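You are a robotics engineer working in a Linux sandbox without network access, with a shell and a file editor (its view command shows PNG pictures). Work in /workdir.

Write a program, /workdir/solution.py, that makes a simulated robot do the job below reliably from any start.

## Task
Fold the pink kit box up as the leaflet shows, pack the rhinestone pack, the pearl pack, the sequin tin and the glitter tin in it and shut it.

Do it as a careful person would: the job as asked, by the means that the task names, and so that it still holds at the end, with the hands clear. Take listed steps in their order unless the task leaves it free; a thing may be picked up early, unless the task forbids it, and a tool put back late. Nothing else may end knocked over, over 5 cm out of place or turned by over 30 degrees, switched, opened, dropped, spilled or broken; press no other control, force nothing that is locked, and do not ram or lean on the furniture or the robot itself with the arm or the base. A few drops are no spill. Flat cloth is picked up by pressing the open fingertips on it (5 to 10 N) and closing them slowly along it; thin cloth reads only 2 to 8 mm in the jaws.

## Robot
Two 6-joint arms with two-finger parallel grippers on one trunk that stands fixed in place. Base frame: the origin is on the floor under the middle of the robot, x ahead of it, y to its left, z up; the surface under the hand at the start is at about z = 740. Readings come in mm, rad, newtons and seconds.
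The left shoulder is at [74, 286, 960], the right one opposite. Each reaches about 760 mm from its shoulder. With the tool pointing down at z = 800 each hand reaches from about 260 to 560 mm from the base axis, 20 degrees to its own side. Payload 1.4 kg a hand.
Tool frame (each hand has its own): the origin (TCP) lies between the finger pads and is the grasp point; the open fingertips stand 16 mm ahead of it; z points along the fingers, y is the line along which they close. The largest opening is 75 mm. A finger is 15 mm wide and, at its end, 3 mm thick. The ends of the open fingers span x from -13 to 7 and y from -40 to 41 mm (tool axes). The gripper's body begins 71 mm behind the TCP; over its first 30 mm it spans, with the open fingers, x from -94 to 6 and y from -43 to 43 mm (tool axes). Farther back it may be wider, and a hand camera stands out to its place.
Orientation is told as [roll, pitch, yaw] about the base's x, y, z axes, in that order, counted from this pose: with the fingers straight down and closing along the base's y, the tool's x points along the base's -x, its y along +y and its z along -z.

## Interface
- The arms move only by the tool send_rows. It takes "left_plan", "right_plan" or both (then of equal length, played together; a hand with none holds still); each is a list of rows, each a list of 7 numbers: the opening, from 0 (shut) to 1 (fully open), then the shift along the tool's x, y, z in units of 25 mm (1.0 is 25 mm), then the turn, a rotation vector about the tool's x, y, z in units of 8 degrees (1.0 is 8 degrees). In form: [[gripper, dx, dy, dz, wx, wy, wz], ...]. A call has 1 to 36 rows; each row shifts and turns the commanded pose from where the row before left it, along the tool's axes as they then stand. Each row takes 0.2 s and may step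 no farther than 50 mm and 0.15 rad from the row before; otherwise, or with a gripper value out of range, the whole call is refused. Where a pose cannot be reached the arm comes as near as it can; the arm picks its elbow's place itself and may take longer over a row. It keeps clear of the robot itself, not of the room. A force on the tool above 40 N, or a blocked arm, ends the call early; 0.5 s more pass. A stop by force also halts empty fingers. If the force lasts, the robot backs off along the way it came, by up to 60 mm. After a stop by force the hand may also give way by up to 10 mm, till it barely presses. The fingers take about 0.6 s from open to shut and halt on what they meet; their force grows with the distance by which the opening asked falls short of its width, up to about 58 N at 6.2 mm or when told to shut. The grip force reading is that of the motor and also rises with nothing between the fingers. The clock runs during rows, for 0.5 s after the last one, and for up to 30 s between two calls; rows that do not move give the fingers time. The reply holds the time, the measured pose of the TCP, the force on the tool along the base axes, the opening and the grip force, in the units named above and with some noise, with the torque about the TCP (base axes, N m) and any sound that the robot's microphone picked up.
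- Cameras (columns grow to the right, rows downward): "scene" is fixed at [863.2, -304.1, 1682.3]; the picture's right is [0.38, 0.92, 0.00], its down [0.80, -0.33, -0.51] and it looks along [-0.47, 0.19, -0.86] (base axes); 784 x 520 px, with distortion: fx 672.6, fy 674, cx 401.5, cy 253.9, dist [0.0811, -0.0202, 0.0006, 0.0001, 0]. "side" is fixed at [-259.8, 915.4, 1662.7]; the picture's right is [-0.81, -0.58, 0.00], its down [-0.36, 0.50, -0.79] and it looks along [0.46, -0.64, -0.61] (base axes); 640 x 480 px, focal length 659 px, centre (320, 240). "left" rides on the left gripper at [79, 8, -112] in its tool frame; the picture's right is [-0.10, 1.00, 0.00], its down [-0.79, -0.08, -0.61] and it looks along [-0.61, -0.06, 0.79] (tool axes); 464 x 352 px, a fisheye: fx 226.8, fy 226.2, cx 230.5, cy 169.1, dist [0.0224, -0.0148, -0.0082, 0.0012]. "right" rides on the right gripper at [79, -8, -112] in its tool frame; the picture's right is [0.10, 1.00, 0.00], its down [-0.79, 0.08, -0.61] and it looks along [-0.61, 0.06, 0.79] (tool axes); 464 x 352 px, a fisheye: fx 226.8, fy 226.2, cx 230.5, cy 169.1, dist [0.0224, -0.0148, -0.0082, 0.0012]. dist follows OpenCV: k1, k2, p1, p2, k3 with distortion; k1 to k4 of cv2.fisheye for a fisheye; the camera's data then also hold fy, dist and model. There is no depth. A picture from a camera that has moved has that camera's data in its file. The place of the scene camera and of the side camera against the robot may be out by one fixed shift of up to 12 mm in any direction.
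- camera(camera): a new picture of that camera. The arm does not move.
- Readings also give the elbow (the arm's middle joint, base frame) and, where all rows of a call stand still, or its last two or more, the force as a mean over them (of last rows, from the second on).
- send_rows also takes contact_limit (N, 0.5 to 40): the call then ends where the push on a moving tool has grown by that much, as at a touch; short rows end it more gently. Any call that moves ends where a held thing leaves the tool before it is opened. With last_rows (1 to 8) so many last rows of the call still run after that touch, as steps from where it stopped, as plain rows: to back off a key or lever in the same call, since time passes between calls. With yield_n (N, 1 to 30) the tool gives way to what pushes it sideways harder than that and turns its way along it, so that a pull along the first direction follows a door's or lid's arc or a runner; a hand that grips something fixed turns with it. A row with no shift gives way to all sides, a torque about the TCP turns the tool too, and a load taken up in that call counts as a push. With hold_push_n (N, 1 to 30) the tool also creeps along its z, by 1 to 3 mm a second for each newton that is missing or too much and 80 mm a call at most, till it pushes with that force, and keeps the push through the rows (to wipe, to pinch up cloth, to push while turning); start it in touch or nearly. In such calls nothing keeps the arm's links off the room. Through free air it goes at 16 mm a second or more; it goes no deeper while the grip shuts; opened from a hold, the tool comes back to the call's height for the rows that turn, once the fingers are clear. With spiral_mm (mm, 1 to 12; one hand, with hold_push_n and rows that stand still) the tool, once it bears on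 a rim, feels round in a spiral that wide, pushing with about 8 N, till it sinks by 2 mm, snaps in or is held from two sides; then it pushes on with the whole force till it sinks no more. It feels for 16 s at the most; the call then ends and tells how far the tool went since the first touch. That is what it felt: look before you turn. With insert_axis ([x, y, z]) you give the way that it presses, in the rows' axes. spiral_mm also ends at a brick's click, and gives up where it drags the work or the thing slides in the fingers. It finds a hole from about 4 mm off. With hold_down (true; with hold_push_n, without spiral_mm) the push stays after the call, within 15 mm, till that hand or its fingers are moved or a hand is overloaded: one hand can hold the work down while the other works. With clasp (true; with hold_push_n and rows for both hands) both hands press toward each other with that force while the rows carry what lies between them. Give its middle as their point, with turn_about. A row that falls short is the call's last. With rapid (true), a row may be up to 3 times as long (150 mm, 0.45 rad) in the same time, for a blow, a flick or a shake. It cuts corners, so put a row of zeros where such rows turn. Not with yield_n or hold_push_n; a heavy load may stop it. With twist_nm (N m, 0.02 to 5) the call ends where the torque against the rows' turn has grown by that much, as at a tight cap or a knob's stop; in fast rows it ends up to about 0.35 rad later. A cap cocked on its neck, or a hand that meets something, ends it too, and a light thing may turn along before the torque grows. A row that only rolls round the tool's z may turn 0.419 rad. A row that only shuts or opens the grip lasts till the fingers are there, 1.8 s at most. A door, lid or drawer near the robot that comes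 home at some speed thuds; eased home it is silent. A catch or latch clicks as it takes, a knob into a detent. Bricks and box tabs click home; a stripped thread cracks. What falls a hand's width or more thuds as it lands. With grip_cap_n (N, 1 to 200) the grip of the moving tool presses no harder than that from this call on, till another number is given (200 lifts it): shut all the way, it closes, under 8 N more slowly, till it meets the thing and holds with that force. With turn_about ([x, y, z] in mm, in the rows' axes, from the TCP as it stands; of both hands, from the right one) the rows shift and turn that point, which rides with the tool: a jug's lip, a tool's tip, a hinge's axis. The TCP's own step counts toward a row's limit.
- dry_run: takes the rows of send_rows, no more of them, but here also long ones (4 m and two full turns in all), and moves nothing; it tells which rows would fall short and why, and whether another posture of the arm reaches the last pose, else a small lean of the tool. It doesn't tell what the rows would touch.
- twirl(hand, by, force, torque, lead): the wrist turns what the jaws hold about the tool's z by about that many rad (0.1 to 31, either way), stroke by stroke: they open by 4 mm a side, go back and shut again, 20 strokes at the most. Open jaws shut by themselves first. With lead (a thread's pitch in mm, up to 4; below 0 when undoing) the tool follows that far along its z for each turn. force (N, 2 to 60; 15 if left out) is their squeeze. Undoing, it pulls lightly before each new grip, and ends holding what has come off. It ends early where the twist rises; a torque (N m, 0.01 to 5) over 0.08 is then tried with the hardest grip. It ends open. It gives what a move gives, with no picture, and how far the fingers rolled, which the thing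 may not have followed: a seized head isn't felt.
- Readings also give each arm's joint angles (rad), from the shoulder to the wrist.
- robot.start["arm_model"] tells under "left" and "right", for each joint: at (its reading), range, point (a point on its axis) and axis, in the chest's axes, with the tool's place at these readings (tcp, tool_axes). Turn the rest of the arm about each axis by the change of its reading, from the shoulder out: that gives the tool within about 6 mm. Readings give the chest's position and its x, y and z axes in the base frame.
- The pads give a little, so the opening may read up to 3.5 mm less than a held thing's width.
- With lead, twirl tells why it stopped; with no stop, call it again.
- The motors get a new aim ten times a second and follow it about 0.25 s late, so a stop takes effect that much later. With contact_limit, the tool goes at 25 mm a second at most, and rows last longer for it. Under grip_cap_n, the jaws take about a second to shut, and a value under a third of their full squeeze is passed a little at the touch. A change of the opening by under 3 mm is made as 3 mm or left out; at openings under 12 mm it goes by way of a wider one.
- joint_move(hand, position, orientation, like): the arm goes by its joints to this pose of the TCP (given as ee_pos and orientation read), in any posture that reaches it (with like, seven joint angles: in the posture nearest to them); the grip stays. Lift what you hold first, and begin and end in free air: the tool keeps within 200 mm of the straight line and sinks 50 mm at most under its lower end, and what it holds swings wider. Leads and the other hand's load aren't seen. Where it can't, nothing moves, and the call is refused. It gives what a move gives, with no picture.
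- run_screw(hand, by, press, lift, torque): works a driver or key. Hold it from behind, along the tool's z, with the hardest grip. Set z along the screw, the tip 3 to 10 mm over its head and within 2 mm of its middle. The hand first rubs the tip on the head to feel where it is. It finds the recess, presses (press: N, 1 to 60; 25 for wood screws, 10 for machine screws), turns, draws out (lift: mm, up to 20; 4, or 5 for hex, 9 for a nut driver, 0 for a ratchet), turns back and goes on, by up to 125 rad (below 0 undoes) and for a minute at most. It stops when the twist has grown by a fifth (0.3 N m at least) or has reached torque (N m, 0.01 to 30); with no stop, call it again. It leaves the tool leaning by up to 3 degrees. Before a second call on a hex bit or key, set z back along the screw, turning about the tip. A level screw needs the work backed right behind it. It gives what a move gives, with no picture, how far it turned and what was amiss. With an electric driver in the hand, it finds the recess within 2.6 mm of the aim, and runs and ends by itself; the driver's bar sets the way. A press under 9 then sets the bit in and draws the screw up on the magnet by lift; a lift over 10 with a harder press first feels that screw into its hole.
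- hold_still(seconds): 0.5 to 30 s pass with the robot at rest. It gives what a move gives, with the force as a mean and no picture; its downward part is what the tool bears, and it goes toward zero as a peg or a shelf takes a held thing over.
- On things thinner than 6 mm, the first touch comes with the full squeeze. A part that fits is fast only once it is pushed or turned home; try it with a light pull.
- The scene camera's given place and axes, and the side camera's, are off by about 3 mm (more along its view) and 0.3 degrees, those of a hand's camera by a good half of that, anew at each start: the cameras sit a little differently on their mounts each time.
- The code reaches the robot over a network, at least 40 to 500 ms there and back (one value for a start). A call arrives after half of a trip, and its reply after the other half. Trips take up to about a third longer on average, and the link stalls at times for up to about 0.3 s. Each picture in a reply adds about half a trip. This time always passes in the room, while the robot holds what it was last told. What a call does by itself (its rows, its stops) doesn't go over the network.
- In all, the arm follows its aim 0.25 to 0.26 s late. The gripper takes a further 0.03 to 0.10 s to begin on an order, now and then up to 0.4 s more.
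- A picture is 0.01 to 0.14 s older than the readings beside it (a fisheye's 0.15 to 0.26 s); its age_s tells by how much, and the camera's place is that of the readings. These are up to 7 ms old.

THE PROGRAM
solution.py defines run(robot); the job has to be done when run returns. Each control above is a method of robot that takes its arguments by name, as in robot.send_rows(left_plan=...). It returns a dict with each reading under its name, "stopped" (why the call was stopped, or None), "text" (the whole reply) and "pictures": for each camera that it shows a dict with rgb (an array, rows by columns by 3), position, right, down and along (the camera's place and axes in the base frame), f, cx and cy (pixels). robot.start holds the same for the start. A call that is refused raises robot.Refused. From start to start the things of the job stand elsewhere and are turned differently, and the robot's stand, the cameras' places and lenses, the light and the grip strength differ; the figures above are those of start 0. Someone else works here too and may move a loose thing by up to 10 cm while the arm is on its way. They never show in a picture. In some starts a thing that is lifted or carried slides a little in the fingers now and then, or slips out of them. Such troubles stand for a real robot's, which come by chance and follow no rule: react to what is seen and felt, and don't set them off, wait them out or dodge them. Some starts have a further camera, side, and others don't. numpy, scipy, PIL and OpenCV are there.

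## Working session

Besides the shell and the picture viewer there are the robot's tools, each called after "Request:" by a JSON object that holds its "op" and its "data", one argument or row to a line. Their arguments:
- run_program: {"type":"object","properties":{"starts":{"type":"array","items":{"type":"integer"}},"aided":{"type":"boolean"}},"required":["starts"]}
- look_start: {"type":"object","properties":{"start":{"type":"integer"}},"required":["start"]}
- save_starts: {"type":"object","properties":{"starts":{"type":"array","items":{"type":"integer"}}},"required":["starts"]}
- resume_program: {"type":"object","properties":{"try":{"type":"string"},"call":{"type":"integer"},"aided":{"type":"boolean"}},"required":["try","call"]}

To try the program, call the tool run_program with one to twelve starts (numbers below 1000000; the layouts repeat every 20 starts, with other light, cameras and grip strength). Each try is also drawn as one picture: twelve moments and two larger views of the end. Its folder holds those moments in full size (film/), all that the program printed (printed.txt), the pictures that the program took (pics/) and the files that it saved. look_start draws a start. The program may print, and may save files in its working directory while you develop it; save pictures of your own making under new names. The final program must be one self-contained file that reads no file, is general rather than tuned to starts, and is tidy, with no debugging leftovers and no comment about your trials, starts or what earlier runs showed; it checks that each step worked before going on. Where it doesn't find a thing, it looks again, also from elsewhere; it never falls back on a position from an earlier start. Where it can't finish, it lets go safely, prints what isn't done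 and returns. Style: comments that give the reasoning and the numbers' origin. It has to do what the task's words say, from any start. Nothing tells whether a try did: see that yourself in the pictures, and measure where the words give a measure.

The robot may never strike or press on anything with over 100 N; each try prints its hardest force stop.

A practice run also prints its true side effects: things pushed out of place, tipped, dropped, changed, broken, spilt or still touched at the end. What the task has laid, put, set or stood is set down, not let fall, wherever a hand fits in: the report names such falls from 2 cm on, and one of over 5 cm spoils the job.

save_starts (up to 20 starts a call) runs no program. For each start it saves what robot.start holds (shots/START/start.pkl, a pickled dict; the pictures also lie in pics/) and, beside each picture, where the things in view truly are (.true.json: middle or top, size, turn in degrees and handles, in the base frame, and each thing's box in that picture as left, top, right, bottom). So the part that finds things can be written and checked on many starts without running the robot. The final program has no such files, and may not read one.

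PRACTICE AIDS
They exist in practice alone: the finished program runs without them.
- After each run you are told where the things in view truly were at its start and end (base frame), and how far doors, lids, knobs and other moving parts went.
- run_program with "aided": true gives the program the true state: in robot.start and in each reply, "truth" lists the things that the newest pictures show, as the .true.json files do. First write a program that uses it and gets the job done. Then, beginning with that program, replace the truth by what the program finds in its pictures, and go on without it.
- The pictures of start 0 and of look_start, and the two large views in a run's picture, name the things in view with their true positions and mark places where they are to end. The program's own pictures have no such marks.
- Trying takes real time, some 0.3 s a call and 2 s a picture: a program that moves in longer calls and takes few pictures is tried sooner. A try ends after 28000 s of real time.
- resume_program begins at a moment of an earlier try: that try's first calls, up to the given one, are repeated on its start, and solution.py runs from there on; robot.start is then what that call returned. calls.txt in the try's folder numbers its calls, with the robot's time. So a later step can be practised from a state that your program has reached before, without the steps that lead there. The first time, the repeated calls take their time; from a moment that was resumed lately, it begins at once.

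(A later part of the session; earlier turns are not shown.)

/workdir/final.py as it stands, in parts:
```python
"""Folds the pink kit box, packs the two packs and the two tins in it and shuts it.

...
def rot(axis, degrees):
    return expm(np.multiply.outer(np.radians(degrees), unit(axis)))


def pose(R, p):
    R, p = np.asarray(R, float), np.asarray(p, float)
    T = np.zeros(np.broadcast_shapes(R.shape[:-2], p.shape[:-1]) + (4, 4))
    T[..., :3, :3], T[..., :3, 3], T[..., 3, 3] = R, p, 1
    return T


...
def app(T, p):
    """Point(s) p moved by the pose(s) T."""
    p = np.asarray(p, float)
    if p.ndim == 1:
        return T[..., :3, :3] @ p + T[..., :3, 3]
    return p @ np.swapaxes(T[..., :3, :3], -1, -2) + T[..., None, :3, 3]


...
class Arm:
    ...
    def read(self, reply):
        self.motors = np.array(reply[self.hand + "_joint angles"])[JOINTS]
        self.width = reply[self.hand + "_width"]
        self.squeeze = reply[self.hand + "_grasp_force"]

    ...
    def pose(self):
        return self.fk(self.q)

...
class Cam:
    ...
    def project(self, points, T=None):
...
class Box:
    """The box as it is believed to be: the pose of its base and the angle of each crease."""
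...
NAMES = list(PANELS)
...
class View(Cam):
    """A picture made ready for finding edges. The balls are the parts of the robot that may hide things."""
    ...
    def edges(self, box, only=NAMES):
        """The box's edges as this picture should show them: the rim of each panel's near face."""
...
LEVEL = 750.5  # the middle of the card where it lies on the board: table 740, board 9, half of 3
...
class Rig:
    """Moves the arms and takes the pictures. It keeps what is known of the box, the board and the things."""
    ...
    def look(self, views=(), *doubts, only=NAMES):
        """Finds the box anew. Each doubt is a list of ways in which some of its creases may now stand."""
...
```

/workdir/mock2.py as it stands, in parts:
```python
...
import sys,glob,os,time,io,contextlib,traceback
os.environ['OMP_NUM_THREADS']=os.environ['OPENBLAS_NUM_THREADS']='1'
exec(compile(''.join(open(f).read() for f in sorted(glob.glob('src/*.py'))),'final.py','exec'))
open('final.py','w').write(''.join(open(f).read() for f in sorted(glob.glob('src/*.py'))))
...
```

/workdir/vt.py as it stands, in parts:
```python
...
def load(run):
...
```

```bash
cd /workdir && cut -c1-170 runs/049_start0/log.txt | sed -n '1,400p' | grep -v 'inspect'
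```

```text
[125 164s] cal  8 6 4 3 2 2 1 2 0 2 1 13 5 4 2 x 5 1 x 0 1 1 1 3 off [-9.  3.] ['scene', 'side']
[125 164s] MARK the sides true: 
[144 199s]  pinch ls l y0 f-1 r0 t17: 0>26 g 0,0,9,9,15,13,12,10,8,8
[164 234s]  pinch ls l y-28 f-1 r0 t30: 8>47 g 0,0,6,11,9,8,4,6,3,5,5
[183 267s]  pinch ls l y-28 f-1 r0 t30: 19>58 g 0,0,11,8,5,4,4,6,13,13
[205 304s]  pinch ls l y-55 f-1 r0 t30: 26>87 g 0,0,3,9,9,10,6,7,3,5,8,7,7
[231 348s]  pinch ls l y-28 f-1 r24 t36: 33>135 g 0,0,1,4,3,3,2,1,0,0,0,0,0,0,0,0,0
[243 377s]  pinch ls l y-55 f-1 r0 t26: 70>146 g 0,5,3
[255 408s]  pinch ls l y-55 f-1 r24 t32: 79>146 g 0,0,0
[267 441s]  pinch ls l y-55 f-1 r24 t32: 79>151 g 0,3,3
[278 453s] L34 bring (411,122,3) e(-1,0,0)
[278 453s] drag to (366,118,0)
[286 469s] L35 drag (365,120,0) e(0,0,0)
[305 503s]  pinch rs l y0 f1 r0 t17: 1>26 g 0,0,6,8,12,11,10,8,6,6
[325 538s]  pinch rs l y55 f1 r12 t24: 8>42 g 0,0,5,11,10,8,6,6,7,5,6
[343 570s]  pinch rs l y55 f1 r12 t24: 17>49 g 0,8,10,7,4,6,6,4,3
[366 608s]  pinch rs l y55 f1 r12 t30: 24>91 g 0,9,7,9,8,6,9,6,6,11,9,7,10,11
[378 635s]  pinch rs l y0 f1 r0 t32: 36>134 g 0,0,0
[390 663s]  pinch rs l y0 f1 r0 t32: 69>146 g 0,4,4
[398 669s] MARK the ears true: ls82 rs82
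[401 682s] L43 bring (350,117,1) e(0,0,0)
[401 682s] drag to (397,103,0)
[409 704s] L44 drag (394,103,0) e(-1,-0,0)
[409 704s]  plan fold_ear: l 9 5.0 22.0
[415 734s] LAG [-22.  62.  17.] [-4. -2. -3.] fold_ear<fold_ears<run 
[424 756s] L45 fold_ea (394,102,0) e(0,-0,0) ls=81/83 lbe=15/15
[424 756s]  plan fold_ear: l 6 1.0 22.0
[438 815s] L46 fold_ea (394,102,0) e(-0,-0,0) ls=76/78 lbe=97/96
[438 815s]  plan fold_ear: l 25 12.0 11.0
[453 871s] L47 fold_ea (393,102,0) e(-0,-0,0) rs=78/79 rbe=96/95
[453 871s]  plan fold_ear: r 6 1.0 22.0
[466 929s] L48 fold_ea (393,102,0) e(-0,0,0) ls=76/77 lfe=93/92
[466 929s]  plan fold_ear: r 25 12.0 11.0
[481 991s] L49 fold_ea (393,102,1) e(-0,-1,1) rs=77/76 rfe=94/94
[481 991s] MARK the front wall true: ls77 lfe92 lbe96 rs76 rfe94 rbe95
[481 991s]  plan raise_front: r 0 -1 0 left side
[499 1043s] L50 look_at (394,115,4) e(-0,-0,-0) fw=89/35 wt=80/1 iw=108/1 ls=84/83 rs=76/76
[499 1043s] MARK the inner wall true: fw35 ls83 lfe92 lbe96 rs76 rfe94 rbe95
[499 1043s]  plan lock_front: r 18 -1 10 right side
[509 1076s] LAG [-5. -1. -6.] [ -9. -10. -19.] move<roll_over<lock_front 
[517 1090s] LAG [-5. -1. -6.] [-14. -14. -22.] move<roll_over<lock_front 
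[522 1099s] LAG [-4. -1. -5.] [-14. -13. -24.] move<roll_over<lock_front 
[524 1103s] LAG [-4. -1. -5.] [ -9.  -8. -18.] roll_over<lock_front<run 
[532 1117s] L51 look_at (391,116,4) e(-0,-0,-0) fw=89/10 wt=82/1 iw=106/1 ls=84/83 rs=81/83
[532 1117s] MARK the lid flap true: fw10 ls83 lfe92 lbe96 rs83 rfe94 rbe95
[548 1149s]  pinch lf l y0 f1 r0 t17: 0>27 g 0,13,11,11,8,5,4
[566 1174s] STOP stopped in row 5 (left hand): the held thing left the tool; the commanded pose is now the measured one @ lift<fold<fold_<raise_flap
[569 1179s]  pinch lf l y0 f1 r0 t36: 9>60 g 0,14,11,7,4,4,1,4,3,0,0,0
[594 1221s]  pinch lf l y0 f1 r0 t36: 23>103 g 0,8,9,8,8,7,8,5,7,3,4,10,10,8,10,10
[606 1248s]  pinch lf l y0 f1 r0 t32: 37>104 g 0,0,0
[614 1254s] MARK the left lid wing true: fw12 lf61 ls83 lfe91 lbe96 rs83 rfe93 rbe94
[630 1283s]  pinch llw l y-10 f-1 r0 t17: 2>9 g 0,0,0,7,17,0
[645 1308s]  pinch llw l y-10 f-1 r0 t17: 1>8 g 0,0,0,7,15,0
[659 1328s]  pinch llw l y-10 f-1 r0 t17: 1>8 g 0,0,0,10,0
[673 1348s]  pinch llw l y-10 f-1 r0 t17: 2>8 g 0,0,0,12,0
[687 1368s]  pinch llw l y-10 f-1 r0 t17: 2>9 g 0,0,3,15,0
[702 1389s]  pinch llw l y-10 f-1 r0 t17: 2>15 g 0,0,0,13,11,0
[717 1410s]  pinch llw l y-10 f-1 r0 t17: 1>15 g 0,0,1,15,14,0
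[733 1432s]  pinch llw l y-10 f-1 r0 t17: 2>22 g 0,0,4,16,17,15,0
[749 1462s]  pinch llw l y-10 f-1 r0 t17: 3>23 g 0,0,10,10,8,6,0
[770 1498s]  pinch llw l y-10 f-1 r0 t36: 6>57 g 0,0,11,10,7,4,7,3,4,5,16,16
[791 1535s]  pinch llw l y-10 f-1 r0 t36: 24>98 g 0,0,10,6,4,6,4,3,3,4,10,10
[803 1562s]  pinch llw l y-10 f-1 r0 t32: 34>147 g 0,0,0
[815 1589s]  pinch llw l y-10 f-1 r0 t26: 71>152 g 0,0,0
[827 1620s]  pinch llw l y-10 f-1 r0 t26: 84>152 g 0,0,0
[835 1626s] MARK the right lid wing true: fw12 lf61 ls82 lfe91 lbe95 llw91 rs82 rfe93 rbe94
[838 1635s] L72 bring (400,105,2) e(-0,0,-0) (iw 97/1)
[838 1635s] drag to (367,73,0)
[846 1653s] L73 drag (370,73,0) e(-0,0,0) (fw 90/12) (wt 82/1) (rs 90/82)
[861 1675s]  pinch rlw l y10 f1 r12 t17: 2>22 g 0,5,11,10,8,0
[878 1705s]  pinch rlw l y10 f1 r12 t17: 3>23 g 0,0,7,10,8,7,6,6
[896 1730s]  pinch rlw l y10 f1 r24 t24: 6>36 g 0,0,8,11,10,10,9,0,0
[913 1753s]  pinch rlw l y10 f1 r24 t24: 6>36 g 0,6,10,10,9,7,0,0
[931 1778s]  pinch rlw l y10 f1 r24 t24: 6>36 g 0,0,7,10,10,8,7,0,0
[948 1802s]  pinch rlw l y10 f1 r24 t24: 7>37 g 0,0,10,10,8,6,0,0
[965 1826s]  pinch rlw l y10 f1 r24 t24: 7>31 g 0,2,8,11,10,10,0,0
[982 1849s]  pinch rlw l y10 f1 r24 t24: 7>37 g 0,5,12,10,9,7,0,0
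[999 1873s]  pinch rlw l y-5 f1 r24 t30: 6>32 g 0,5,7,10,10,9,0,0
[1017 1897s]  pinch rlw l y-5 f1 r24 t30: 7>38 g 0,2,8,10,10,8,7,0,0
[1035 1923s]  pinch rlw l y-5 f1 r24 t30: 6>38 g 0,5,5,10,9,8,7,0,0
[1053 1948s]  pinch rlw l y-5 f1 r24 t30: 6>38 g 0,2,2,11,11,9,7,0,0
[1073 1982s]  pinch rlw l y-5 f1 r24 t30: 9>53 g 0,6,10,8,6,7,5,7,5,3,3
[1096 2020s]  pinch rlw l y-5 f1 r24 t30: 20>93 g 0,0,9,9,8,9,9,6,7,5,7,6,13,12
[1122 2063s]  pinch rlw l y10 f1 r12 t36: 32>135 g 0,4,7,6,6,5,6,0,0,0,0,0,0,0,0,0,0
[1134 2090s]  pinch rlw l y-5 f1 r0 t32: 66>152 g 0,0,0
[1142 2096s] MARK packing the rhinestone pack true: fw12 lf60 ls83 lfe91 lbe95 llw91 rs82 rfe93 rbe94 rlw91
[1145 2102s] L91 find_th (359,68,2) e(-0,0,-0) (wt 82/0) (iw 97/0)
[1145 2102s] find rhine find_t [ 318. -282.  758.] e[2. 1. 0.] -0
[1145 2102s]  plan pack: r 1
[1148 2108s] find rhine pick [ 320. -285.  758.] e[ 4. -1. -0.] -0
[1158 2130s] L92 pack (358,69,2) e(-1,1,-0) (fw 90/12) (wt 82/0) (iw 97/0) (rs 90/82)
[1158 2130s] find rhine pack [325.  26. 761.] e[-0. -4. -0.] 1
[1161 2136s] L93 find_th (358,69,2) e(-0,1,-0) (wt 82/0) (iw 97/0)
[1161 2136s] find rhine find_t [323.  27. 761.] e[-2. -3. -0.] 1
[1161 2136s]  plan pack: r 10
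[1164 2143s] find rhine pick [325.  26. 761.] e[ 0. -4. -0.] 2
[1173 2158s] L94 pack (358,69,2) e(-0,1,-0) (fw 90/12) (wt 82/0) (iw 97/0) (rs 90/82)
[1173 2158s] find rhine pack [325.  37. 760.] e[-0.  0. -1.] 2
[1173 2158s] MARK packing the pearl pack true: fw12 lf60 ls83 lfe90 lbe95 llw91 rs82 rfe93 rbe94 rlw91
[1176 2164s] L95 find_th (358,68,2) e(-0,1,-0) (wt 82/0) (iw 97/0)
[1176 2164s] find pearl find_t [ 454. -308.  758.] e[ 1.  2. -0.] 0
[1176 2164s]  plan pack: r 3
[1179 2168s] find pearl pick [ 458. -309.  758.] e[ 5.  0. -0.] 1
[1188 2188s] L96 pack (358,68,2) e(-1,1,-0) (fw 90/12) (rs 90/82)
[1188 2188s] find pearl pack [321. 104. 760.] e[-3.  8. -1.] 4
[1188 2188s] MARK packing the sequin tin true: fw12 lf60 ls83 lfe90 lbe95 llw91 rs82 rfe93 rbe94 rlw91
[1191 2194s] L97 find_th (359,68,2) e(-0,1,-0) (wt 82/0) (iw 97/0)
[1191 2194s] find sequi find_t [ 323. -143.  758.] e[ 0. -1. -0.] -39
[1191 2194s]  plan pack: l 9
[1194 2202s] find sequi pick NO
[1197 2208s] L98 find_th (359,68,2) e(-0,0,-0) (wt 82/0) (iw 97/0)
[1197 2208s] find sequi find_t [ 323. -143.  758.] e[ 0. -1. -0.] -39
[1200 2216s] find sequi pick NO
[1203 2222s] L99 find_th (359,68,2) e(-0,1,-0) (wt 82/0) (iw 97/0)
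[1203 2222s] find sequi find_t [ 323. -143.  758.] e[ 0. -1. -0.] -39
[1206 2230s] find sequi pick [ 318. -161.  758.] e[ -5. -18.  -0.] -13
[1208 2238s] letting go: the sequin tin was missed
[1212 2247s] L100 find_th (359,68,2) e(-0,0,-0) (wt 82/0) (iw 97/0)
[1212 2247s] find sequi find_t [ 342. -134.  758.] e[-0. -6. -0.] -5
[1212 2247s]  plan pack: l 9
[1215 2255s] find sequi pick NO
[1218 2261s] L101 find_th (359,68,2) e(-0,0,-0) (wt 82/0) (iw 97/0)
[1218 2261s] find sequi find_t [ 343. -134.  758.] e[ 0. -6. -0.] -21
[1221 2269s] find sequi pick NO
[1224 2275s] L102 find_th (359,68,2) e(-0,1,-0) (wt 82/0) (iw 97/0)
[1224 2275s] find sequi find_t [ 342. -133.  758.] e[-0. -6. -0.] -5
[1227 2283s] find sequi pick NO
[1230 2290s] L103 find_th (359,68,2) e(-0,1,-0) (wt 82/0) (iw 97/0)
[1230 2290s] find sequi find_t [ 342. -133.  758.] e[-0. -6. -0.] 10
[1233 2298s] find sequi pick NO
[1236 2304s] L104 find_th (359,68,2) e(-0,0,-0) (wt 82/0) (iw 97/0)
[1236 2304s] find sequi find_t [ 343. -133.  758.] e[ 0. -6. -0.] -21
[1236 2304s] letting go: the sequin tin keeps moving
[1238 2304s] L105 find_th (359,68,2) e(-0,1,-0) (wt 82/0) (iw 97/0)
[1238 2304s] find sequi find_t [ 343. -133.  758.] e[ 0. -6. -0.] -20
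[1238 2304s]  plan pack: l 9
[1241 2313s] find sequi pick NO
[1244 2319s] L106 find_th (359,68,2) e(-0,1,-0) (wt 82/0) (iw 97/0)
[1244 2319s] find sequi find_t [ 343. -133.  758.] e[ 1. -6. -0.] -22
[1247 2327s] find sequi pick NO
[1250 2333s] L107 find_th (359,68,2) e(-0,1,-0) (wt 82/0) (iw 97/0)
[1250 2333s] find sequi find_t [ 342. -134.  758.] e[-1. -7. -0.] -5
[1253 2341s] find sequi pick NO
[1256 2348s] L108 find_th (359,68,2) e(-0,1,-0) (wt 82/0) (iw 97/0)
[1256 2348s] find sequi find_t [ 343. -133.  758.] e[ 0. -6. -0.] -21
[1259 2356s] find sequi pick NO
[1262 2362s] L109 find_th (359,68,2) e(-0,1,-0) (wt 82/0) (iw 97/0)
[1262 2362s] find sequi find_t [ 343. -133.  758.] e[ 1. -6. -0.] -22
[1262 2362s] letting go: the sequin tin keeps moving
[1264 2362s] L110 find_th (359,68,2) e(-0,1,-0) (wt 82/0) (iw 97/0)
[1264 2362s] find sequi find_t [ 343. -133.  758.] e[ 1. -5. -0.] -20
[1264 2362s]  plan pack: l 9
[1267 2371s] find sequi pick NO
[1270 2377s] L111 find_th (359,68,2) e(-0,0,-0) (wt 82/0) (iw 97/0)
[1270 2377s] find sequi find_t [ 343. -133.  758.] e[ 1. -6. -0.] -20
[1273 2385s] find sequi pick NO
[1276 2391s] L112 find_th (359,68,2) e(-0,1,-0) (wt 82/0) (iw 97/0)
[1276 2391s] find sequi find_t [ 343. -133.  758.] e[-0. -5. -0.] -6
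[1279 2400s] find sequi pick NO
[1282 2406s] L113 find_th (359,68,2) e(-0,0,-0) (wt 82/0) (iw 97/0)
[1282 2406s] find sequi find_t [ 343. -133.  758.] e[ 0. -6. -0.] -20
[1285 2414s] find sequi pick NO
[1288 2420s] L114 find_th (359,68,2) e(-0,1,-0) (wt 82/0) (iw 97/0)
[1288 2420s] find sequi find_t [ 343. -133.  758.] e[ 1. -6. -0.] -20
[1288 2420s] letting go: the sequin tin keeps moving
[1290 2420s] L115 find_th (359,68,2) e(-0,1,-0) (wt 82/0) (iw 97/0)
[1290 2420s] find sequi find_t [ 343. -133.  758.] e[ 1. -6. -0.] -20
[1290 2420s]  plan pack: l 9
[1293 2429s] find sequi pick NO
[1296 2435s] L116 find_th (359,68,2) e(-0,1,-0) (wt 82/0) (iw 97/0)
[1296 2435s] find sequi find_t [ 343. -133.  758.] e[ 0. -6. -0.] -21
[1299 2444s] find sequi pick NO
[1302 2450s] L117 find_th (359,68,2) e(-0,1,-0) (wt 82/0) (iw 97/0)
[1302 2450s] find sequi find_t [ 343. -133.  758.] e[ 1. -6. -0.] -22
[1305 2458s] find sequi pick NO
[1308 2464s] L118 find_th (359,69,2) e(-0,1,-0) (wt 82/0) (iw 97/0)
[1308 2464s] find sequi find_t [ 343. -133.  758.] e[ 0. -6. -0.] -20
[1311 2472s] find sequi pick NO
[1314 2478s] L119 find_th (359,68,2) e(-0,1,-0) (wt 82/0) (iw 97/0)
[1314 2478s] find sequi find_t [ 343. -133.  758.] e[ 0. -6. -0.] -21
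[1314 2478s] letting go: the sequin tin keeps moving
[1316 2478s] L120 find_th (359,68,2) e(0,1,-0) (wt 82/0) (iw 97/0)
[1316 2478s] find sequi find_t [ 343. -133.  758.] e[ 1. -5. -0.] -20
[1316 2478s]  plan pack: l 9
[1319 2487s] find sequi pick NO
[1322 2494s] L121 find_th (359,69,2) e(-0,1,-0) (wt 82/0) (iw 97/0)
[1322 2494s] find sequi find_t [ 343. -133.  758.] e[ 1. -5. -0.] -22
[1325 2501s] find sequi pick NO
[1328 2508s] L122 find_th (359,68,2) e(-0,1,-0) (wt 82/0) (iw 97/0)
[1328 2508s] find sequi find_t [ 342. -133.  758.] e[-0. -6. -0.] -5
[1331 2516s] find sequi pick NO
[1334 2522s] L123 find_th (359,68,2) e(0,1,-0) (wt 82/0) (iw 97/0)
[1334 2522s] find sequi find_t [ 343. -133.  758.] e[ 1. -5. -0.] -20
[1337 2530s] find sequi pick NO
[1340 2536s] L124 find_th (359,68,2) e(-0,1,-0) (wt 82/0) (iw 97/0)
[1340 2536s] find sequi find_t [ 343. -133.  758.] e[ 0. -6. -0.] -20
[1340 2536s] letting go: the sequin tin keeps moving
[1340 2536s] GAVE UP the sequin tin is not packed
[1342 2536s] MARK end true: fw12 lf60 ls83 lfe90 lbe95 llw91 rs82 rfe93 rbe94 rlw91
```

```bash
cd /workdir && for s in 3 10; do echo == $s; cut -c1-170 runs/049_start$s/log.txt | grep -v 'inspect'; done; cat mock_all.txt
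```

```text
== 3
[120 222s] cal  10 5 4 2 2 2 3 2 x 1 1 1 15 9 7 4 1 1 3 1 1 1 1 off [  2. -11.] ['scene', 'side']
[120 222s] MARK the sides true: 
[135 261s]  pinch rs l y0 f1 r0 t17: 0>20 g 0,12,11,8,6,5
[155 305s]  pinch rs l y0 f1 r12 t36: 5>55 g 0,10,9,6,9,6,7,3,3,5,5
[176 351s]  pinch rs l y0 f1 r12 t36: 20>67 g 0,5,11,8,4,5,4,6,5,12,8,9
[202 406s]  pinch rs l y0 f1 r0 t36: 33>135 g 0,3,2,4,4,4,2,1,0,0,0,0,0,0,0,6,4
[214 440s]  pinch rs l y0 f1 r0 t32: 79>146 g 0,5,3
[225 457s] L30 bring (311,193,-0) e(1,-1,-0) (rbe 0/-7)
[225 457s] drag to (391,197,0)
[233 476s] L31 drag (388,196,0) e(0,-1,0) (rfe 0/-7) (rbe 0/-7)
[251 512s]  pinch ls l y0 f-1 r0 t17: 1>20 g 0,0,0,0,6,15,14,13,0
[269 545s]  pinch ls l y0 f-1 r0 t17: 1>20 g 0,0,0,0,4,19,17,16,0
[286 577s]  pinch ls l y0 f-1 r0 t17: 1>14 g 0,0,0,0,0,13,12,0
[306 621s]  pinch ls l y0 f-1 r0 t17: 2>27 g 0,0,0,0,3,14,13,12,11,10,9
[328 668s]  pinch ls l y0 f-1 r0 t30: 8>47 g 0,0,0,0,6,16,14,13,10,12,10,9,8
[350 715s]  pinch ls l y0 f-1 r0 t30: 20>59 g 0,0,0,0,3,15,13,10,14,12,12,11,10
[372 762s]  pinch ls l y0 f-1 r0 t30: 27>90 g 0,0,0,0,2,12,9,4,6,7,6,16,16
[396 814s]  pinch ls l y0 f-1 r0 t30: 33>129 g 0,0,0,0,4,3,3,1,0,0,0,0,0,0,0
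[408 848s]  pinch ls l y0 f-1 r0 t26: 64>146 g 0,2,1
[420 883s]  pinch ls l y0 f-1 r0 t26: 75>146 g 0,0,0
[432 921s]  pinch ls l y0 f-1 r0 t26: 75>151 g 0,5,4
[440 929s] MARK the ears true: ls81 rs83
[440 929s]  plan fold_ear: l 7 2.0 22.0
[456 996s] L44 fold_ea (392,196,0) e(-0,-0,0) ls=75/77 lbe=96/97 (rbe 0/-7)
[459 1013s] L45 bring (392,196,1) e(0,0,1) (rbe 0/-7)
[459 1013s] drag to (346,196,0)
[467 1040s] L46 drag (338,193,-1) e(0,-1,0) (rbe 0/-7)
[467 1040s]  plan fold_ear: l 19 7.0 22.0
[482 1103s] L47 fold_ea (338,193,-1) e(0,-1,0) rs=80/82 rbe=92/93 (rfe 0/-7)
[485 1121s] L48 bring (338,193,-1) e(0,-0,0)
[485 1121s] drag to (391,197,0)
[493 1149s] L49 drag (381,197,-0) e(1,-0,-0)
[493 1149s]  plan fold_ear: r 9 3.0 22.0
[506 1205s] L50 fold_ea (381,198,-0) e(0,-1,-0) ls=76/75 lfe=94/94 (rfe 0/-7)
[509 1238s] L51 bring (380,198,-0) e(0,-1,-0)
[509 1238s] drag to (331,196,0)
[517 1280s] L52 drag (336,193,-1) e(0,-1,-0)
[517 1280s]  plan fold_ear: r 20 6.0 22.0
[531 1336s] L53 fold_ea (336,193,-1) e(0,-0,-0) rs=78/79 rfe=93/93
[531 1336s] MARK the front wall true: ls74 lfe94 lbe97 rs79 rfe93 rbe93
[531 1336s]  plan raise_front: r 0 -1 0 right side
[549 1394s] L54 look_at (336,204,-2) e(1,-0,-0) fw=29/28 wt=12/12 iw=5/6 ls=73/74 rs=85/86
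[549 1394s]  plan raise_front: r 1 -1 0 right side
[566 1451s] L55 look_at (328,205,-4) e(1,-0,0) fw=39/38 wt=11/12 iw=7/6 ls=73/74 rs=85/86
[566 1451s]  plan raise_front: r 0 -1 0 right side
[583 1509s] L56 look_at (321,206,-4) e(0,-0,-0) fw=43/42 wt=11/12 iw=7/6 ls=73/74 rs=85/86
[583 1509s] MARK the inner wall true: fw42 wt12 iw6 ls74 lfe94 lbe97 rs86 rfe93 rbe93
[586 1518s] L57 bring (321,206,-4) e(0,-0,-0)
[586 1518s] drag to (392,107,0)
[594 1538s] L58 drag (384,108,-1) e(0,-1,0)
[594 1538s]  plan lock_front: r 8 -1 0 left side
[605 1575s] STOP stopped in row 4 (right hand): the held thing left the tool; the commanded pose is now the measured one @ move<roll_over<lock_front<run
[628 1623s] L59 look_at (380,108,-1) e(-0,-0,-0) fw=90/90 wt=80/83 iw=24/96 ls=90/91 rs=90/89
[628 1623s] CRASH run:2130 lock_front:1730 straighten:1667 bring:2107 round:3710 _wrapfunc:54 _wrapit:46 TypeError: ufunc 'rint' not supported for the input types, and th
[631 1631s] MARK end true: fw90 wt83 iw96 ls91 lfe90 lbe97 rs89 rfe90 rbe92
== 10
[135 170s] cal  x x x 55 3 3 5 4 2 1 2 2 4 1 8 7 3 3 3 2 3 2 x 1 1 2 off [-8. -8.] ['scene', 'side']
[135 170s] MARK the sides true: 
[153 207s]  pinch ls l y0 f-1 r0 t17: 0>26 g 0,0,0,13,12,11,9,6,6
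[173 242s]  pinch ls l y0 f-1 r0 t30: 8>47 g 0,0,1,14,12,10,7,5,8,6,6
[193 277s]  pinch ls l y0 f-1 r0 t30: 16>56 g 0,0,4,14,12,9,5,6,6,9,8
[209 297s] STOP stopped in row 2 (left hand): the force on the tool passed its limit at 40 N (the readings are from after the stop); the commanded pose is now the measure
[212 302s]  pinch ls l y0 f-1 r12 t36: 24>44 g 0,0,0,7,13,9,5,0,0,0
[234 340s]  pinch ls l y0 f-1 r12 t36: 25>91 g 0,0,4,11,7,3,6,6,7,3,4,9,9
[246 368s]  pinch ls l y-55 f-1 r0 t32: 35>134 g 0,0,0
[258 396s]  pinch ls l y-28 f-1 r12 t32: 69>146 g 0,4,2
[270 427s]  pinch ls l y-55 f-1 r12 t32: 79>146 g 0,3,2
[281 441s] L36 bring (388,57,-0) e(0,-1,-0)
[281 441s] drag to (377,89,-1)
[289 456s] L37 drag (376,88,-2) e(0,-0,-1)
[306 487s]  pinch rs l y55 f1 r0 t17: 0>26 g 0,3,14,13,12,8,5,6
[323 518s]  pinch rs l y55 f1 r12 t24: 9>40 g 0,11,10,6,8,5,6,5
[340 549s]  pinch rs l y55 f1 r12 t24: 19>51 g 0,11,8,4,7,2,4,4
[363 588s]  pinch rs l y0 f1 r0 t30: 26>94 g 0,6,9,9,6,7,8,6,6,7,5,6,9,9
[375 614s]  pinch rs l y0 f1 r0 t32: 38>136 g 0,5,4
[387 643s]  pinch rs l y0 f1 r0 t32: 71>146 g 0,5,3
[395 649s] MARK the ears true: ls80 rs83
[395 649s]  plan fold_ear: l 18 1.0 22.0
[409 711s] L45 fold_ea (364,88,-2) e(0,-0,-0) ls=78/79 lbe=95/94
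[409 711s]  plan fold_ear: l 12 3.0 22.0
[423 767s] L46 fold_ea (365,88,-2) e(1,-0,0) rs=76/76 rbe=97/97
[426 784s] L47 bring (365,88,-2) e(1,-0,0)
[426 784s] drag to (407,73,-1)
[434 811s] L48 drag (406,71,-1) e(0,-1,-0)
[434 811s]  plan fold_ear: r 6 0.0 22.0
[447 860s] L49 fold_ea (406,71,-1) e(0,-1,-0) ls=75/75 lfe=93/92
[447 860s]  plan fold_ear: r 27 12.0 11.0
[462 934s] L50 fold_ea (406,72,-1) e(0,-0,-0) rs=75/77 rfe=95/94
[462 934s] MARK the front wall true: ls75 lfe92 lbe94 rs77 rfe94 rbe97
[462 934s]  plan raise_front: r 0 -1 0 left side
[480 988s] L51 look_at (409,84,1) e(0,-0,-1) fw=35/34 wt=0/1 iw=1/1 ls=82/83 rs=76/77
[480 988s]  plan raise_front: r 0 -1 0 left side
[498 1040s] L52 look_at (412,82,2) e(1,-0,-0) fw=46/44 wt=0/1 iw=0/1 ls=82/83 rs=76/77
[498 1040s] MARK the inner wall true: fw44 ls83 lfe92 lbe94 rs77 rfe94 rbe96
[501 1048s] L53 bring (411,82,2) e(0,-0,-0)
[501 1048s] drag to (377,74,-1)
[509 1063s] L54 drag (377,75,-1) e(0,-1,-0)
[509 1063s]  plan lock_front: r 9 -1 0 right side
[520 1090s] LAG [-2. -1. -9.] [ -4.  -2. -26.] move<roll_over<lock_front 
[543 1130s] L55 look_at (376,76,-1) e(0,-1,-0) fw=91/90 wt=80/79 iw=24/100 ls=89/89 rs=89/90
[543 1130s] CRASH run:2130 lock_front:1730 straighten:1667 bring:2107 round:3710 _wrapfunc:54 _wrapit:46 TypeError: ufunc 'rint' not supported for the input types, and th
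[546 1136s] MARK end true: fw90 wt79 iw100 ls89 lfe90 lbe94 rs90 rfe90 rbe96
0 [1361s 173p cpu 54] l0 l1 l2 l1 drag(389,103,0) l1 l13 l13 l4 l0 | fold_:l16/3 fold_:l22/13 fold_:r9/2 fold_:r20/7 | raise:r0 | lock_:r2 | l0 l0 l0 l0 | l0 l19 l16 l8 l4 | pack:r1 | pack:r4 | pack:l1 | pack:r14 | drag(404,73,0) shut:l9 
1 [1377s 180p cpu 53] l0 l3 l3 l0 drag(404,220,-1) l4 l15 l13 l3 | fold_:l7/1 fold_:l17/8 fold_:r9/1 fold_:l23/10 CLOSE 5 fold_ear| raise:r0 | drag(402,130,-1) lock_:r2 | l0 l0 l0 l0 | l3 l20 l17 l8 l4 l0 | pack:r5 | pack:r7 | pack:l12 | pack:l2 | drag(401,70,-1) shut:l10 
2 [1372s 178p cpu 53] l0 l5 l5 l2 drag(390,96,0) l1 l13 l13 l4 l1 | fold_:l15/3 fold_:l9/3 fold_:r9/2 fold_:r11/2 | raise:r0 | lock_:r2 | l0 l0 l0 l0 | drag(405,81,0) l0 l0 l0 l0 | l4 l19 l16 l8 l3 | pack:r1 | pack:r10 | pack:r12 | drag(405,66,0) shut:l7 
3 [1415s 190p cpu 105] l0 l3 l0 l0 drag(388,209,0) l0 l0 l0 l0 | fold_:l13/1 drag(343,208,0) fold_:l22/13 drag(388,209,0) fold_:r9/3 drag(358,208,0) fold_:r21/9 | raise:r1 | drag(390,104,0) lock_:r2 | l0 l0 l0 l0 | drag(361,88,0) l2 l10 l4 l2 | pack:r1 | pack:r3 | pack:l1 | pack:r10 | drag(406,74,0) shut:l9 
4 [1354s 174p cpu 72] l0 l0 l0 l0 l3 l4 l3 l1 | drag(395,77,19) fold_:l24/11 fold_:l4/1 fold_:r4/0 fold_:l26/10 | raise:r4 | lock_:r2 | l5 l5 l4 l1 | l10 l14 l10 l5 | drag(385,66,19) l0 l0 l0 l0 | pack:l5 | near l [588. 104.] pack:l8 | pack:r8 | near r [598. -35.] pack:r18 | drag(470,3,19) shut:l10 
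5 [1379s 179p cpu 55] l0 l3 l4 l1 drag(400,123,0) l3 l14 l14 l5 l1 | fold_:l14/1 fold_:l13/5 fold_:r7/3 fold_:r23/11 | raise:r0 | lock_:r2 | l0 l0 l0 l0 | l2 l20 l17 l8 l4 l0 | pack:r7 | pack:r6 | pack:r10 | pack:l1 | drag(400,78,0) shut:l10 
6 [1364s 179p cpu 61] l0 l4 l4 l2 drag(395,153,10) l0 l4 l0 l0 | fold_:l22/9 fold_:l6/2 fold_:r6/1 fold_:l24/8 | raise:r0 | lock_:r6 | l0 l0 l0 l0 | drag(410,93,0) l0 l0 l0 l0 | drag(380,108,0) l0 l14 l12 l5 l0 | pack:r7 | pack:r1 | pack:l12 | drag(395,78,0) shut:l10 
7 [1381s 180p cpu 146] l0 l5 l0 l0 drag(369,101,0) l6 l8 l6 l1 | drag(399,86,0) fold_:l11/5 drag(384,101,0) fold_:l24/11 fold_:r9/2 fold_:r30/12 | raise:r0 | lock_:r2 | l0 l0 l0 l0 | drag(369,86,0) l0 l12 l4 l2 | pack:r1 | pack:r3 | pack:r7 | pack:r8 | drag(399,71,0) shut:l8 
8 [1385s 177p cpu 87] l3 l3 l1 l0 l3 l15 l15 l5 l1 | fold_:l14/1 fold_:l23/10 drag(394,106,0) fold_:r7/3 fold_:r22/11 | raise:r0 | lock_:r2 | l0 l0 l0 l0 | l1 l21 l18 l8 l4 l0 | pack:r5 | pack:r6 | pack:r15 | pack:r12 | drag(394,76,0) shut:l10 
9 [1288s 160p cpu 45] l2 l3 l1 l0 l0 l9 l7 l0 | fold_:l18/10 fold_:l15/7 fold_:r11/3 fold_:l25/12 | raise:r0 | lock_:r11 | l0 l0 l0 l0 | l0 l1 l0 l0 | l0 l11 l2 l0 | pack:l-2 | pack:r8 | pack:l5 | pack:l10 | drag(395,70,0) shut:l8 
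10 [1244s 155p cpu 52] l1 l2 l3 l1 l2 l21 l15 l1 | fold_:l13/8 fold_:l19/8 fold_:r9/2 fold_:r17/8 | raise:r0 | lock_:r2 | l0 l0 l0 l0 | l3 l14 l4 l2 | pack:r1 | pack:l2 | pack:r5 | pack:r7 | shut:l8 
11 [1433s 195p cpu 184] l0 l3 l0 l0 drag(354,180,0) l12 l12 l9 l5 | drag(384,195,0) fold_:l17/2 drag(324,150,0) fold_:l13/6 drag(384,195,0) fold_:r9/3 drag(324,150,0) fold_:r11/4 | raise:r0 | lock_:r9 | l0 l0 l0 l0 | drag(384,75,0) l0 l1 l0 l0 | drag(399,75,10) l0 l15 l4 l0 | pack:l2 | pack:l19 | pack:r4 | drag(354,30,0) pack:r25 | shut:l4 
12 [1414s 187p cpu 118] l0 l3 l0 l0 drag(356,156,0) l11 l11 l9 l4 | drag(386,156,0) fold_:l18/9 drag(356,141,0) fold_:l24/13 drag(386,156,0) fold_:r9/3 drag(356,141,0) fold_:r23/10 | raise:r0 | lock_:r2 | l0 l0 l0 l0 | l9 l13 l10 l1 | l0 l11 l3 l0 | pack:r5 | near l [ 224. -178.] drag(341,21,0) pack:r40 | shut:l4 
13 [1418s 187p cpu 66] l0 l10 l10 l10 l10 l7 drag(452,117,9) l18 drag(437,132,9) l35 l35 l8 l4 | fold_:l8/5 fold_:l14/3 fold_:r4/0 fold_:l39/22 | raise:r0 | lock_:r11 | l0 l0 l0 l0 | drag(406,73,-11) l0 l4 l4 l4 | drag(406,73,9) l0 l9 l3 l0 | pack:r9 | pack:r6 | pack:l1 | pack:r10 | shut:l4 
14 [1337s 175p cpu 118] l0 l3 l0 l0 drag(382,96,0) l2 l3 l1 l0 | fold_:l18/9 drag(382,111,10) fold_:l25/12 fold_:r6/0 drag(352,111,0) fold_:r24/11 | raise:r2 | lock_:r2 | l0 l0 l0 l0 | l11 l11 l9 l5 | l0 l13 l4 l2 | pack:r1 | pack:r4 | pack:l4 | pack:r8 | drag(397,66,0) shut:l6 
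15 [1266s 160p cpu 35] l1 l1 l0 l0 l0 l11 l8 l0 | fold_:l17/2 fold_:l15/7 fold_:r9/3 fold_:l25/11 | raise:r0 | lock_:r11 | l0 l0 l0 l0 | l0 l11 l11 l0 | pack:r14 | pack:r11 | pack:l8 | pack:l2 | drag(399,75,0) shut:l9 
16 [1337s 174p cpu 63] l0 l5 l5 l4 drag(410,145,10) l1 l8 l8 l0 | fold_:l15/4 fold_:l9/3 fold_:r4/0 fold_:l28/14 | raise:r0 | lock_:r6 | l0 l0 l0 l0 | drag(395,100,0) l0 l0 l0 l0 | l2 l19 l16 l8 l3 | pack:r1 | pack:r4 | pack:l8 | pack:l2 | drag(395,70,0) shut:l8 
17 [1308s 169p cpu 45] l0 l5 l5 l2 drag(385,75,0) l2 l14 l9 l1 | fold_:l14/8 fold_:l9/3 fold_:r9/2 fold_:r12/3 | raise:r0 | lock_:r2 | l0 l0 l0 l0 | drag(400,75,0) l0 l0 l0 l0 | l4 l16 l16 l8 l3 | pack:r1 | pack:r9 | pack:r7 | shut:l9 
18 [1305s 167p cpu 34] l0 l0 l0 l0 l4 l14 l14 l3 | fold_:l5/1 fold_:l24/13 fold_:r14/4 fold_:l23/11 | raise:r0 | drag(366,99,0) lock_:r2 | l0 l0 l0 l0 | l5 l8 l5 l0 | l1 l12 l5 l2 | pack:l4 | pack:r3 | pack:r4 | pack:r7 | drag(397,70,0) shut:l8 
19 [1355s 173p cpu 39] l0 l2 l2 l0 drag(392,179,0) l0 l12 l12 l4 l0 | fold_:l15/2 fold_:l10/3 fold_:r8/4 fold_:l21/9 | raise:r0 | lock_:r7 | l0 l0 l0 l0 | l0 l12 l11 l4 l0 | pack:r10 | pack:r11 | pack:l1 | pack:l2 | drag(407,74,0) shut:l9 
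```

```bash
cd /workdir && ls runs/049_start1 | head -30; grep -il -E 'click|thud|heard|microph' -r runs/*/calls.txt runs/*/printed.txt runs/*/log.txt 2>/dev/null | head; sed -n 540,568p runs/049_start1/calls.txt | cut -c1-150; cat rw.py; cat vt.py | head -40; cat lv.py
```

```text
calls.txt
ck_1022.pkl
ck_115.pkl
ck_401.pkl
ck_484.pkl
ck_522.pkl
ck_568.pkl
ck_646.pkl
ck_812.pkl
ck_902.pkl
ck_917.pkl
ck_932.pkl
ck_947.pkl
ck_968.pkl
film
film.png
log.txt
looks.pkl
pics
printed.txt
rows.pkl
solution.py
540 1232.0 s send_rows
541 1233.1 s send_rows
542 1234.5 s send_rows
543 1236.0 s send_rows
544 1237.5 s send_rows
545 1239.6 s send_rows
546 1240.4 s joint_move
547 1241.3 s joint_move
548 1242.8 s send_rows
549 1245.4 s hold_still
550 1246.6 s send_rows
551 1248.1 s send_rows
552 1250.0 s send_rows
553 1251.6 s send_rows
554 1253.2 s hold_still
555 1255.5 s send_rows
556 1257.0 s send_rows
557 1259.3 s send_rows
558 1261.3 s send_rows
559 1263.0 s hold_still
560 1265.6 s send_rows
561 1267.9 s send_rows
562 1271.3 s send_rows
563 1276.3 s send_rows
564 1278.8 s send_rows
565 1280.0 s hold_still
566 1280.1 s camera
567 1280.3 s camera
568 1280.7 s camera
"""rw.py run from to [hand]: per-call rows"""
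import sys,pickle,numpy as np
exec(open('final.py').read())
R=pickle.load(open(f'runs/{sys.argv[1]}/rows.pkl','rb'))
for c,ctl,st,t,A in R:
    if int(sys.argv[2])<=c<=int(sys.argv[3]):
        print(c,ctl[:4],'<'.join(s[:7] for s in st[:3] if s not in('play','_logged')),'%.0f'%t,*[f"| {app(a['pose'],TIP).round().astype(int)} e{(app(a['pose'],TIP)-app(a['goal'],TIP)).round().astype(int)} w{a['w']:.0f} g{a['g']:.0f} F{np.round(a['f']).astype(int)}" for h,a in zip('lr',A) if h in (sys.argv[4:] or ['lr'])[0]])
import glob,pickle,time,sys
exec(open('lib.py').read())
def load(run):
    d=glob.glob(f'runs/{run}*')[0];D=restore(pickle.load(open(sorted(glob.glob(d+'/ck_*.pkl'))[0],'rb')));ang={}
    for e in pickle.load(open(d+'/log.pkl','rb')):
        if e[0]!='pic': continue
        _,c,tag,pic,arms,T=e;ang=ang|{k:t['now'] for k,t in T.items() if 'now' in t};b=T['']
        def view(pic=pic,arms=arms,c=c):
            bl=[D.arms[h].balls(arms[h][0],arms[h][2]) for h in arms];v=View(pic,[np.concatenate(x) for x in zip(*bl)])
            if c in arms: v.T=arms[c][1]@inv(D.arms[c].nominal(arms[c][3]))@v.T
            return v
        yield c,tag,view,Box(pose(rot(Z,b['yaw']),b['centre'][:2]+[750.5]),ang),T
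def draw(v,box,s=2):
    im=cv2.resize(v.rgb[...,::-1],None,fx=s,fy=s,interpolation=cv2.INTER_CUBIC);e=v.edges(box)
    for p,c in zip(e['pixel'],e['crease']): cv2.circle(im,tuple(np.int32((p+.5)*s*4-2)),5,(255,0,0) if c else(0,200,0),-1,cv2.LINE_AA,2)
    return im
def short(k): return ''.join(w[0] for w in k.split())
if __name__=='__main__':
    rng=np.random.default_rng(0);ims=[];show=[int(i) for i in sys.argv[3].split(',')] if len(sys.argv)>3 else[]
    for i,(c,tag,view,box,T) in enumerate(load(sys.argv[1])):
        if i%int(sys.argv[2]) and i not in show: continue
        v=view();free={k:8 for k,t in box.angles.items() if t>3 and k!='inner wall'};t0=time.time()
        b0=Box(box.T@pose(rot(Z,rng.normal()*1),[*rng.normal(size=2)*3,0]),box.angles|{k:box.angles[k]+rng.normal()*4 for k in free})
        b,share,sd=fit_box(b0,[v],free);d=inv(box.T)@b.T
        print(i,c[0],'%.2f'%share,d[:2,3],'%.1f'%heading(d[:3,0]),' '.join('%s %.0f%+.1f(%.1f)'%(short(k),box.angles[k],b.angles[k]-box.angles[k],sd[k]) for k in free),'%.1fs'%(time.time()-t0))
        if i in show: ims.append(cv2.resize(draw(v,b),(696,528),interpolation=cv2.INTER_AREA))
    if ims: cv2.imwrite('v/a.png',np.hstack(ims))
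import sys,glob,pickle,cv2,numpy as np
# usage: lv.py run [idx,idx] [scale] [cols] : pictures from a run's log
L=[e for e in pickle.load(open(glob.glob(f'runs/{sys.argv[1]}*')[0]+'/log.pkl','rb')) if e[0]=='pic']
if len(sys.argv)<3: print([(i,e[1],e[2]) for i,e in enumerate(L)]);sys.exit()
s=float(sys.argv[3]) if len(sys.argv)>3 else 1
ims=[]
for i in sys.argv[2].split(','):
    im=L[int(i)][3]['rgb'][...,::-1]
    if im.shape[1]>700: im=im[50:402,230:694]
    elif im.shape[1]>500: im=im[60:412,90:554]
    ims.append(cv2.resize(im,None,fx=s,fy=s,interpolation=cv2.INTER_CUBIC if s>=1 else cv2.INTER_AREA))
c=min(int(sys.argv[4]) if len(sys.argv)>4 else 2,len(ims))
while len(ims)%c: ims.append(ims[0]*0)
cv2.imwrite('v/a.png',np.vstack([np.hstack(ims[i:i+c]) for i in range(0,len(ims),c)]))
```

```bash
cd /workdir && cat > lk.py <<'E'
"""harness for looks.pkl: records(run), views(rec), true_box(rec), draw(view, box)"""
import sys,glob,pickle,time,os
os.environ['OMP_NUM_THREADS']=os.environ['OPENBLAS_NUM_THREADS']='1'
exec(compile(''.join(open(f).read() for f in sorted(glob.glob('src/*.py'))),'final.py','exec'))
def records(run,kind='look'):
    f=open(f'runs/{run}/looks.pkl','rb')
    while True:
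        try: r=pickle.load(f)
        except EOFError: return
        if r['kind']==kind: yield r
def views(r):
    out=[]
    for d in r['views']:
        v=View.__new__(View);v.__dict__.update(d);v.rgb=cv2.imdecode(d['jpg'],1)[...,::-1].copy();v.smooth=cv2.GaussianBlur(v.rgb.astype('f4'),(0,0),.7);v.fitT=v.T;v.T=v.given;out.append(v)
    return out
def true_box(r):
    t=r['truth']['pink kit box'];a={n:r['truth']['pink kit box '+n]['now'] for n in NAMES if 'now' in r['truth'].get('pink kit box '+n,{})}
    return Box(r['off']@pose(rot(Z,t['yaw']),t['centre'][:2]+[LEVEL]),a)
def relook(r,doubts=None,vs=None):
    rig=Rig.__new__(Rig);rig.box=Box(*r['before']);vs=vs or views(r);rig.fixed_views=lambda:[]
    rig.look(vs,*(r['doubts'] if doubts is None else doubts),**r['k']);return rig.box,vs
def draw(v,box=None,s=2):
    im=cv2.resize(v.rgb[...,::-1],None,fx=s,fy=s,interpolation=cv2.INTER_CUBIC)
    if box:
        e=v.edges(box)
        for p,c in zip(e['pixel'],e['crease']): cv2.circle(im,tuple(np.int32((p+.5)*s*4-2)),5,(255,0,0) if c else(0,200,0),-1,cv2.LINE_AA,2)
    return im
def crop(v,box,mark=None,size=200,out=400,at=(0,0,20)):
    c=v.project(app(box.T,at))[0];s=out/size;im=draw(v,mark,s);return cv2.getRectSubPix(im,(out,out),tuple(map(float,(c+.5)*s)))
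def sheet(ims,cols):
    ims=list(ims)
    while len(ims)%cols: ims.append(ims[0]*0)
    cv2.imwrite('v/a.png',np.vstack([np.hstack(ims[i:i+cols]) for i in range(0,len(ims),cols)]))
def sh(n): return ''.join(w[0] for w in n.split()) if n != 'lid' else 'lid'
E
python3 - <<'E'
exec(open('/workdir/lk.py').read())
ims=[]
for run,n in [('049_start0',50),('049_start0',51),('049_start3',59),('049_start10',55),('049_start1',53),('049_start3',56)]:
    r=next(r for r in records(run) if r['n']==n);v=views(r)[0];v.T=v.fitT;b=Box(*r['after'])
    ims.append(crop(v,b,None,250,420,(0,-90,20)))
sheet(ims,3)
E
```

```text
(no output)
```

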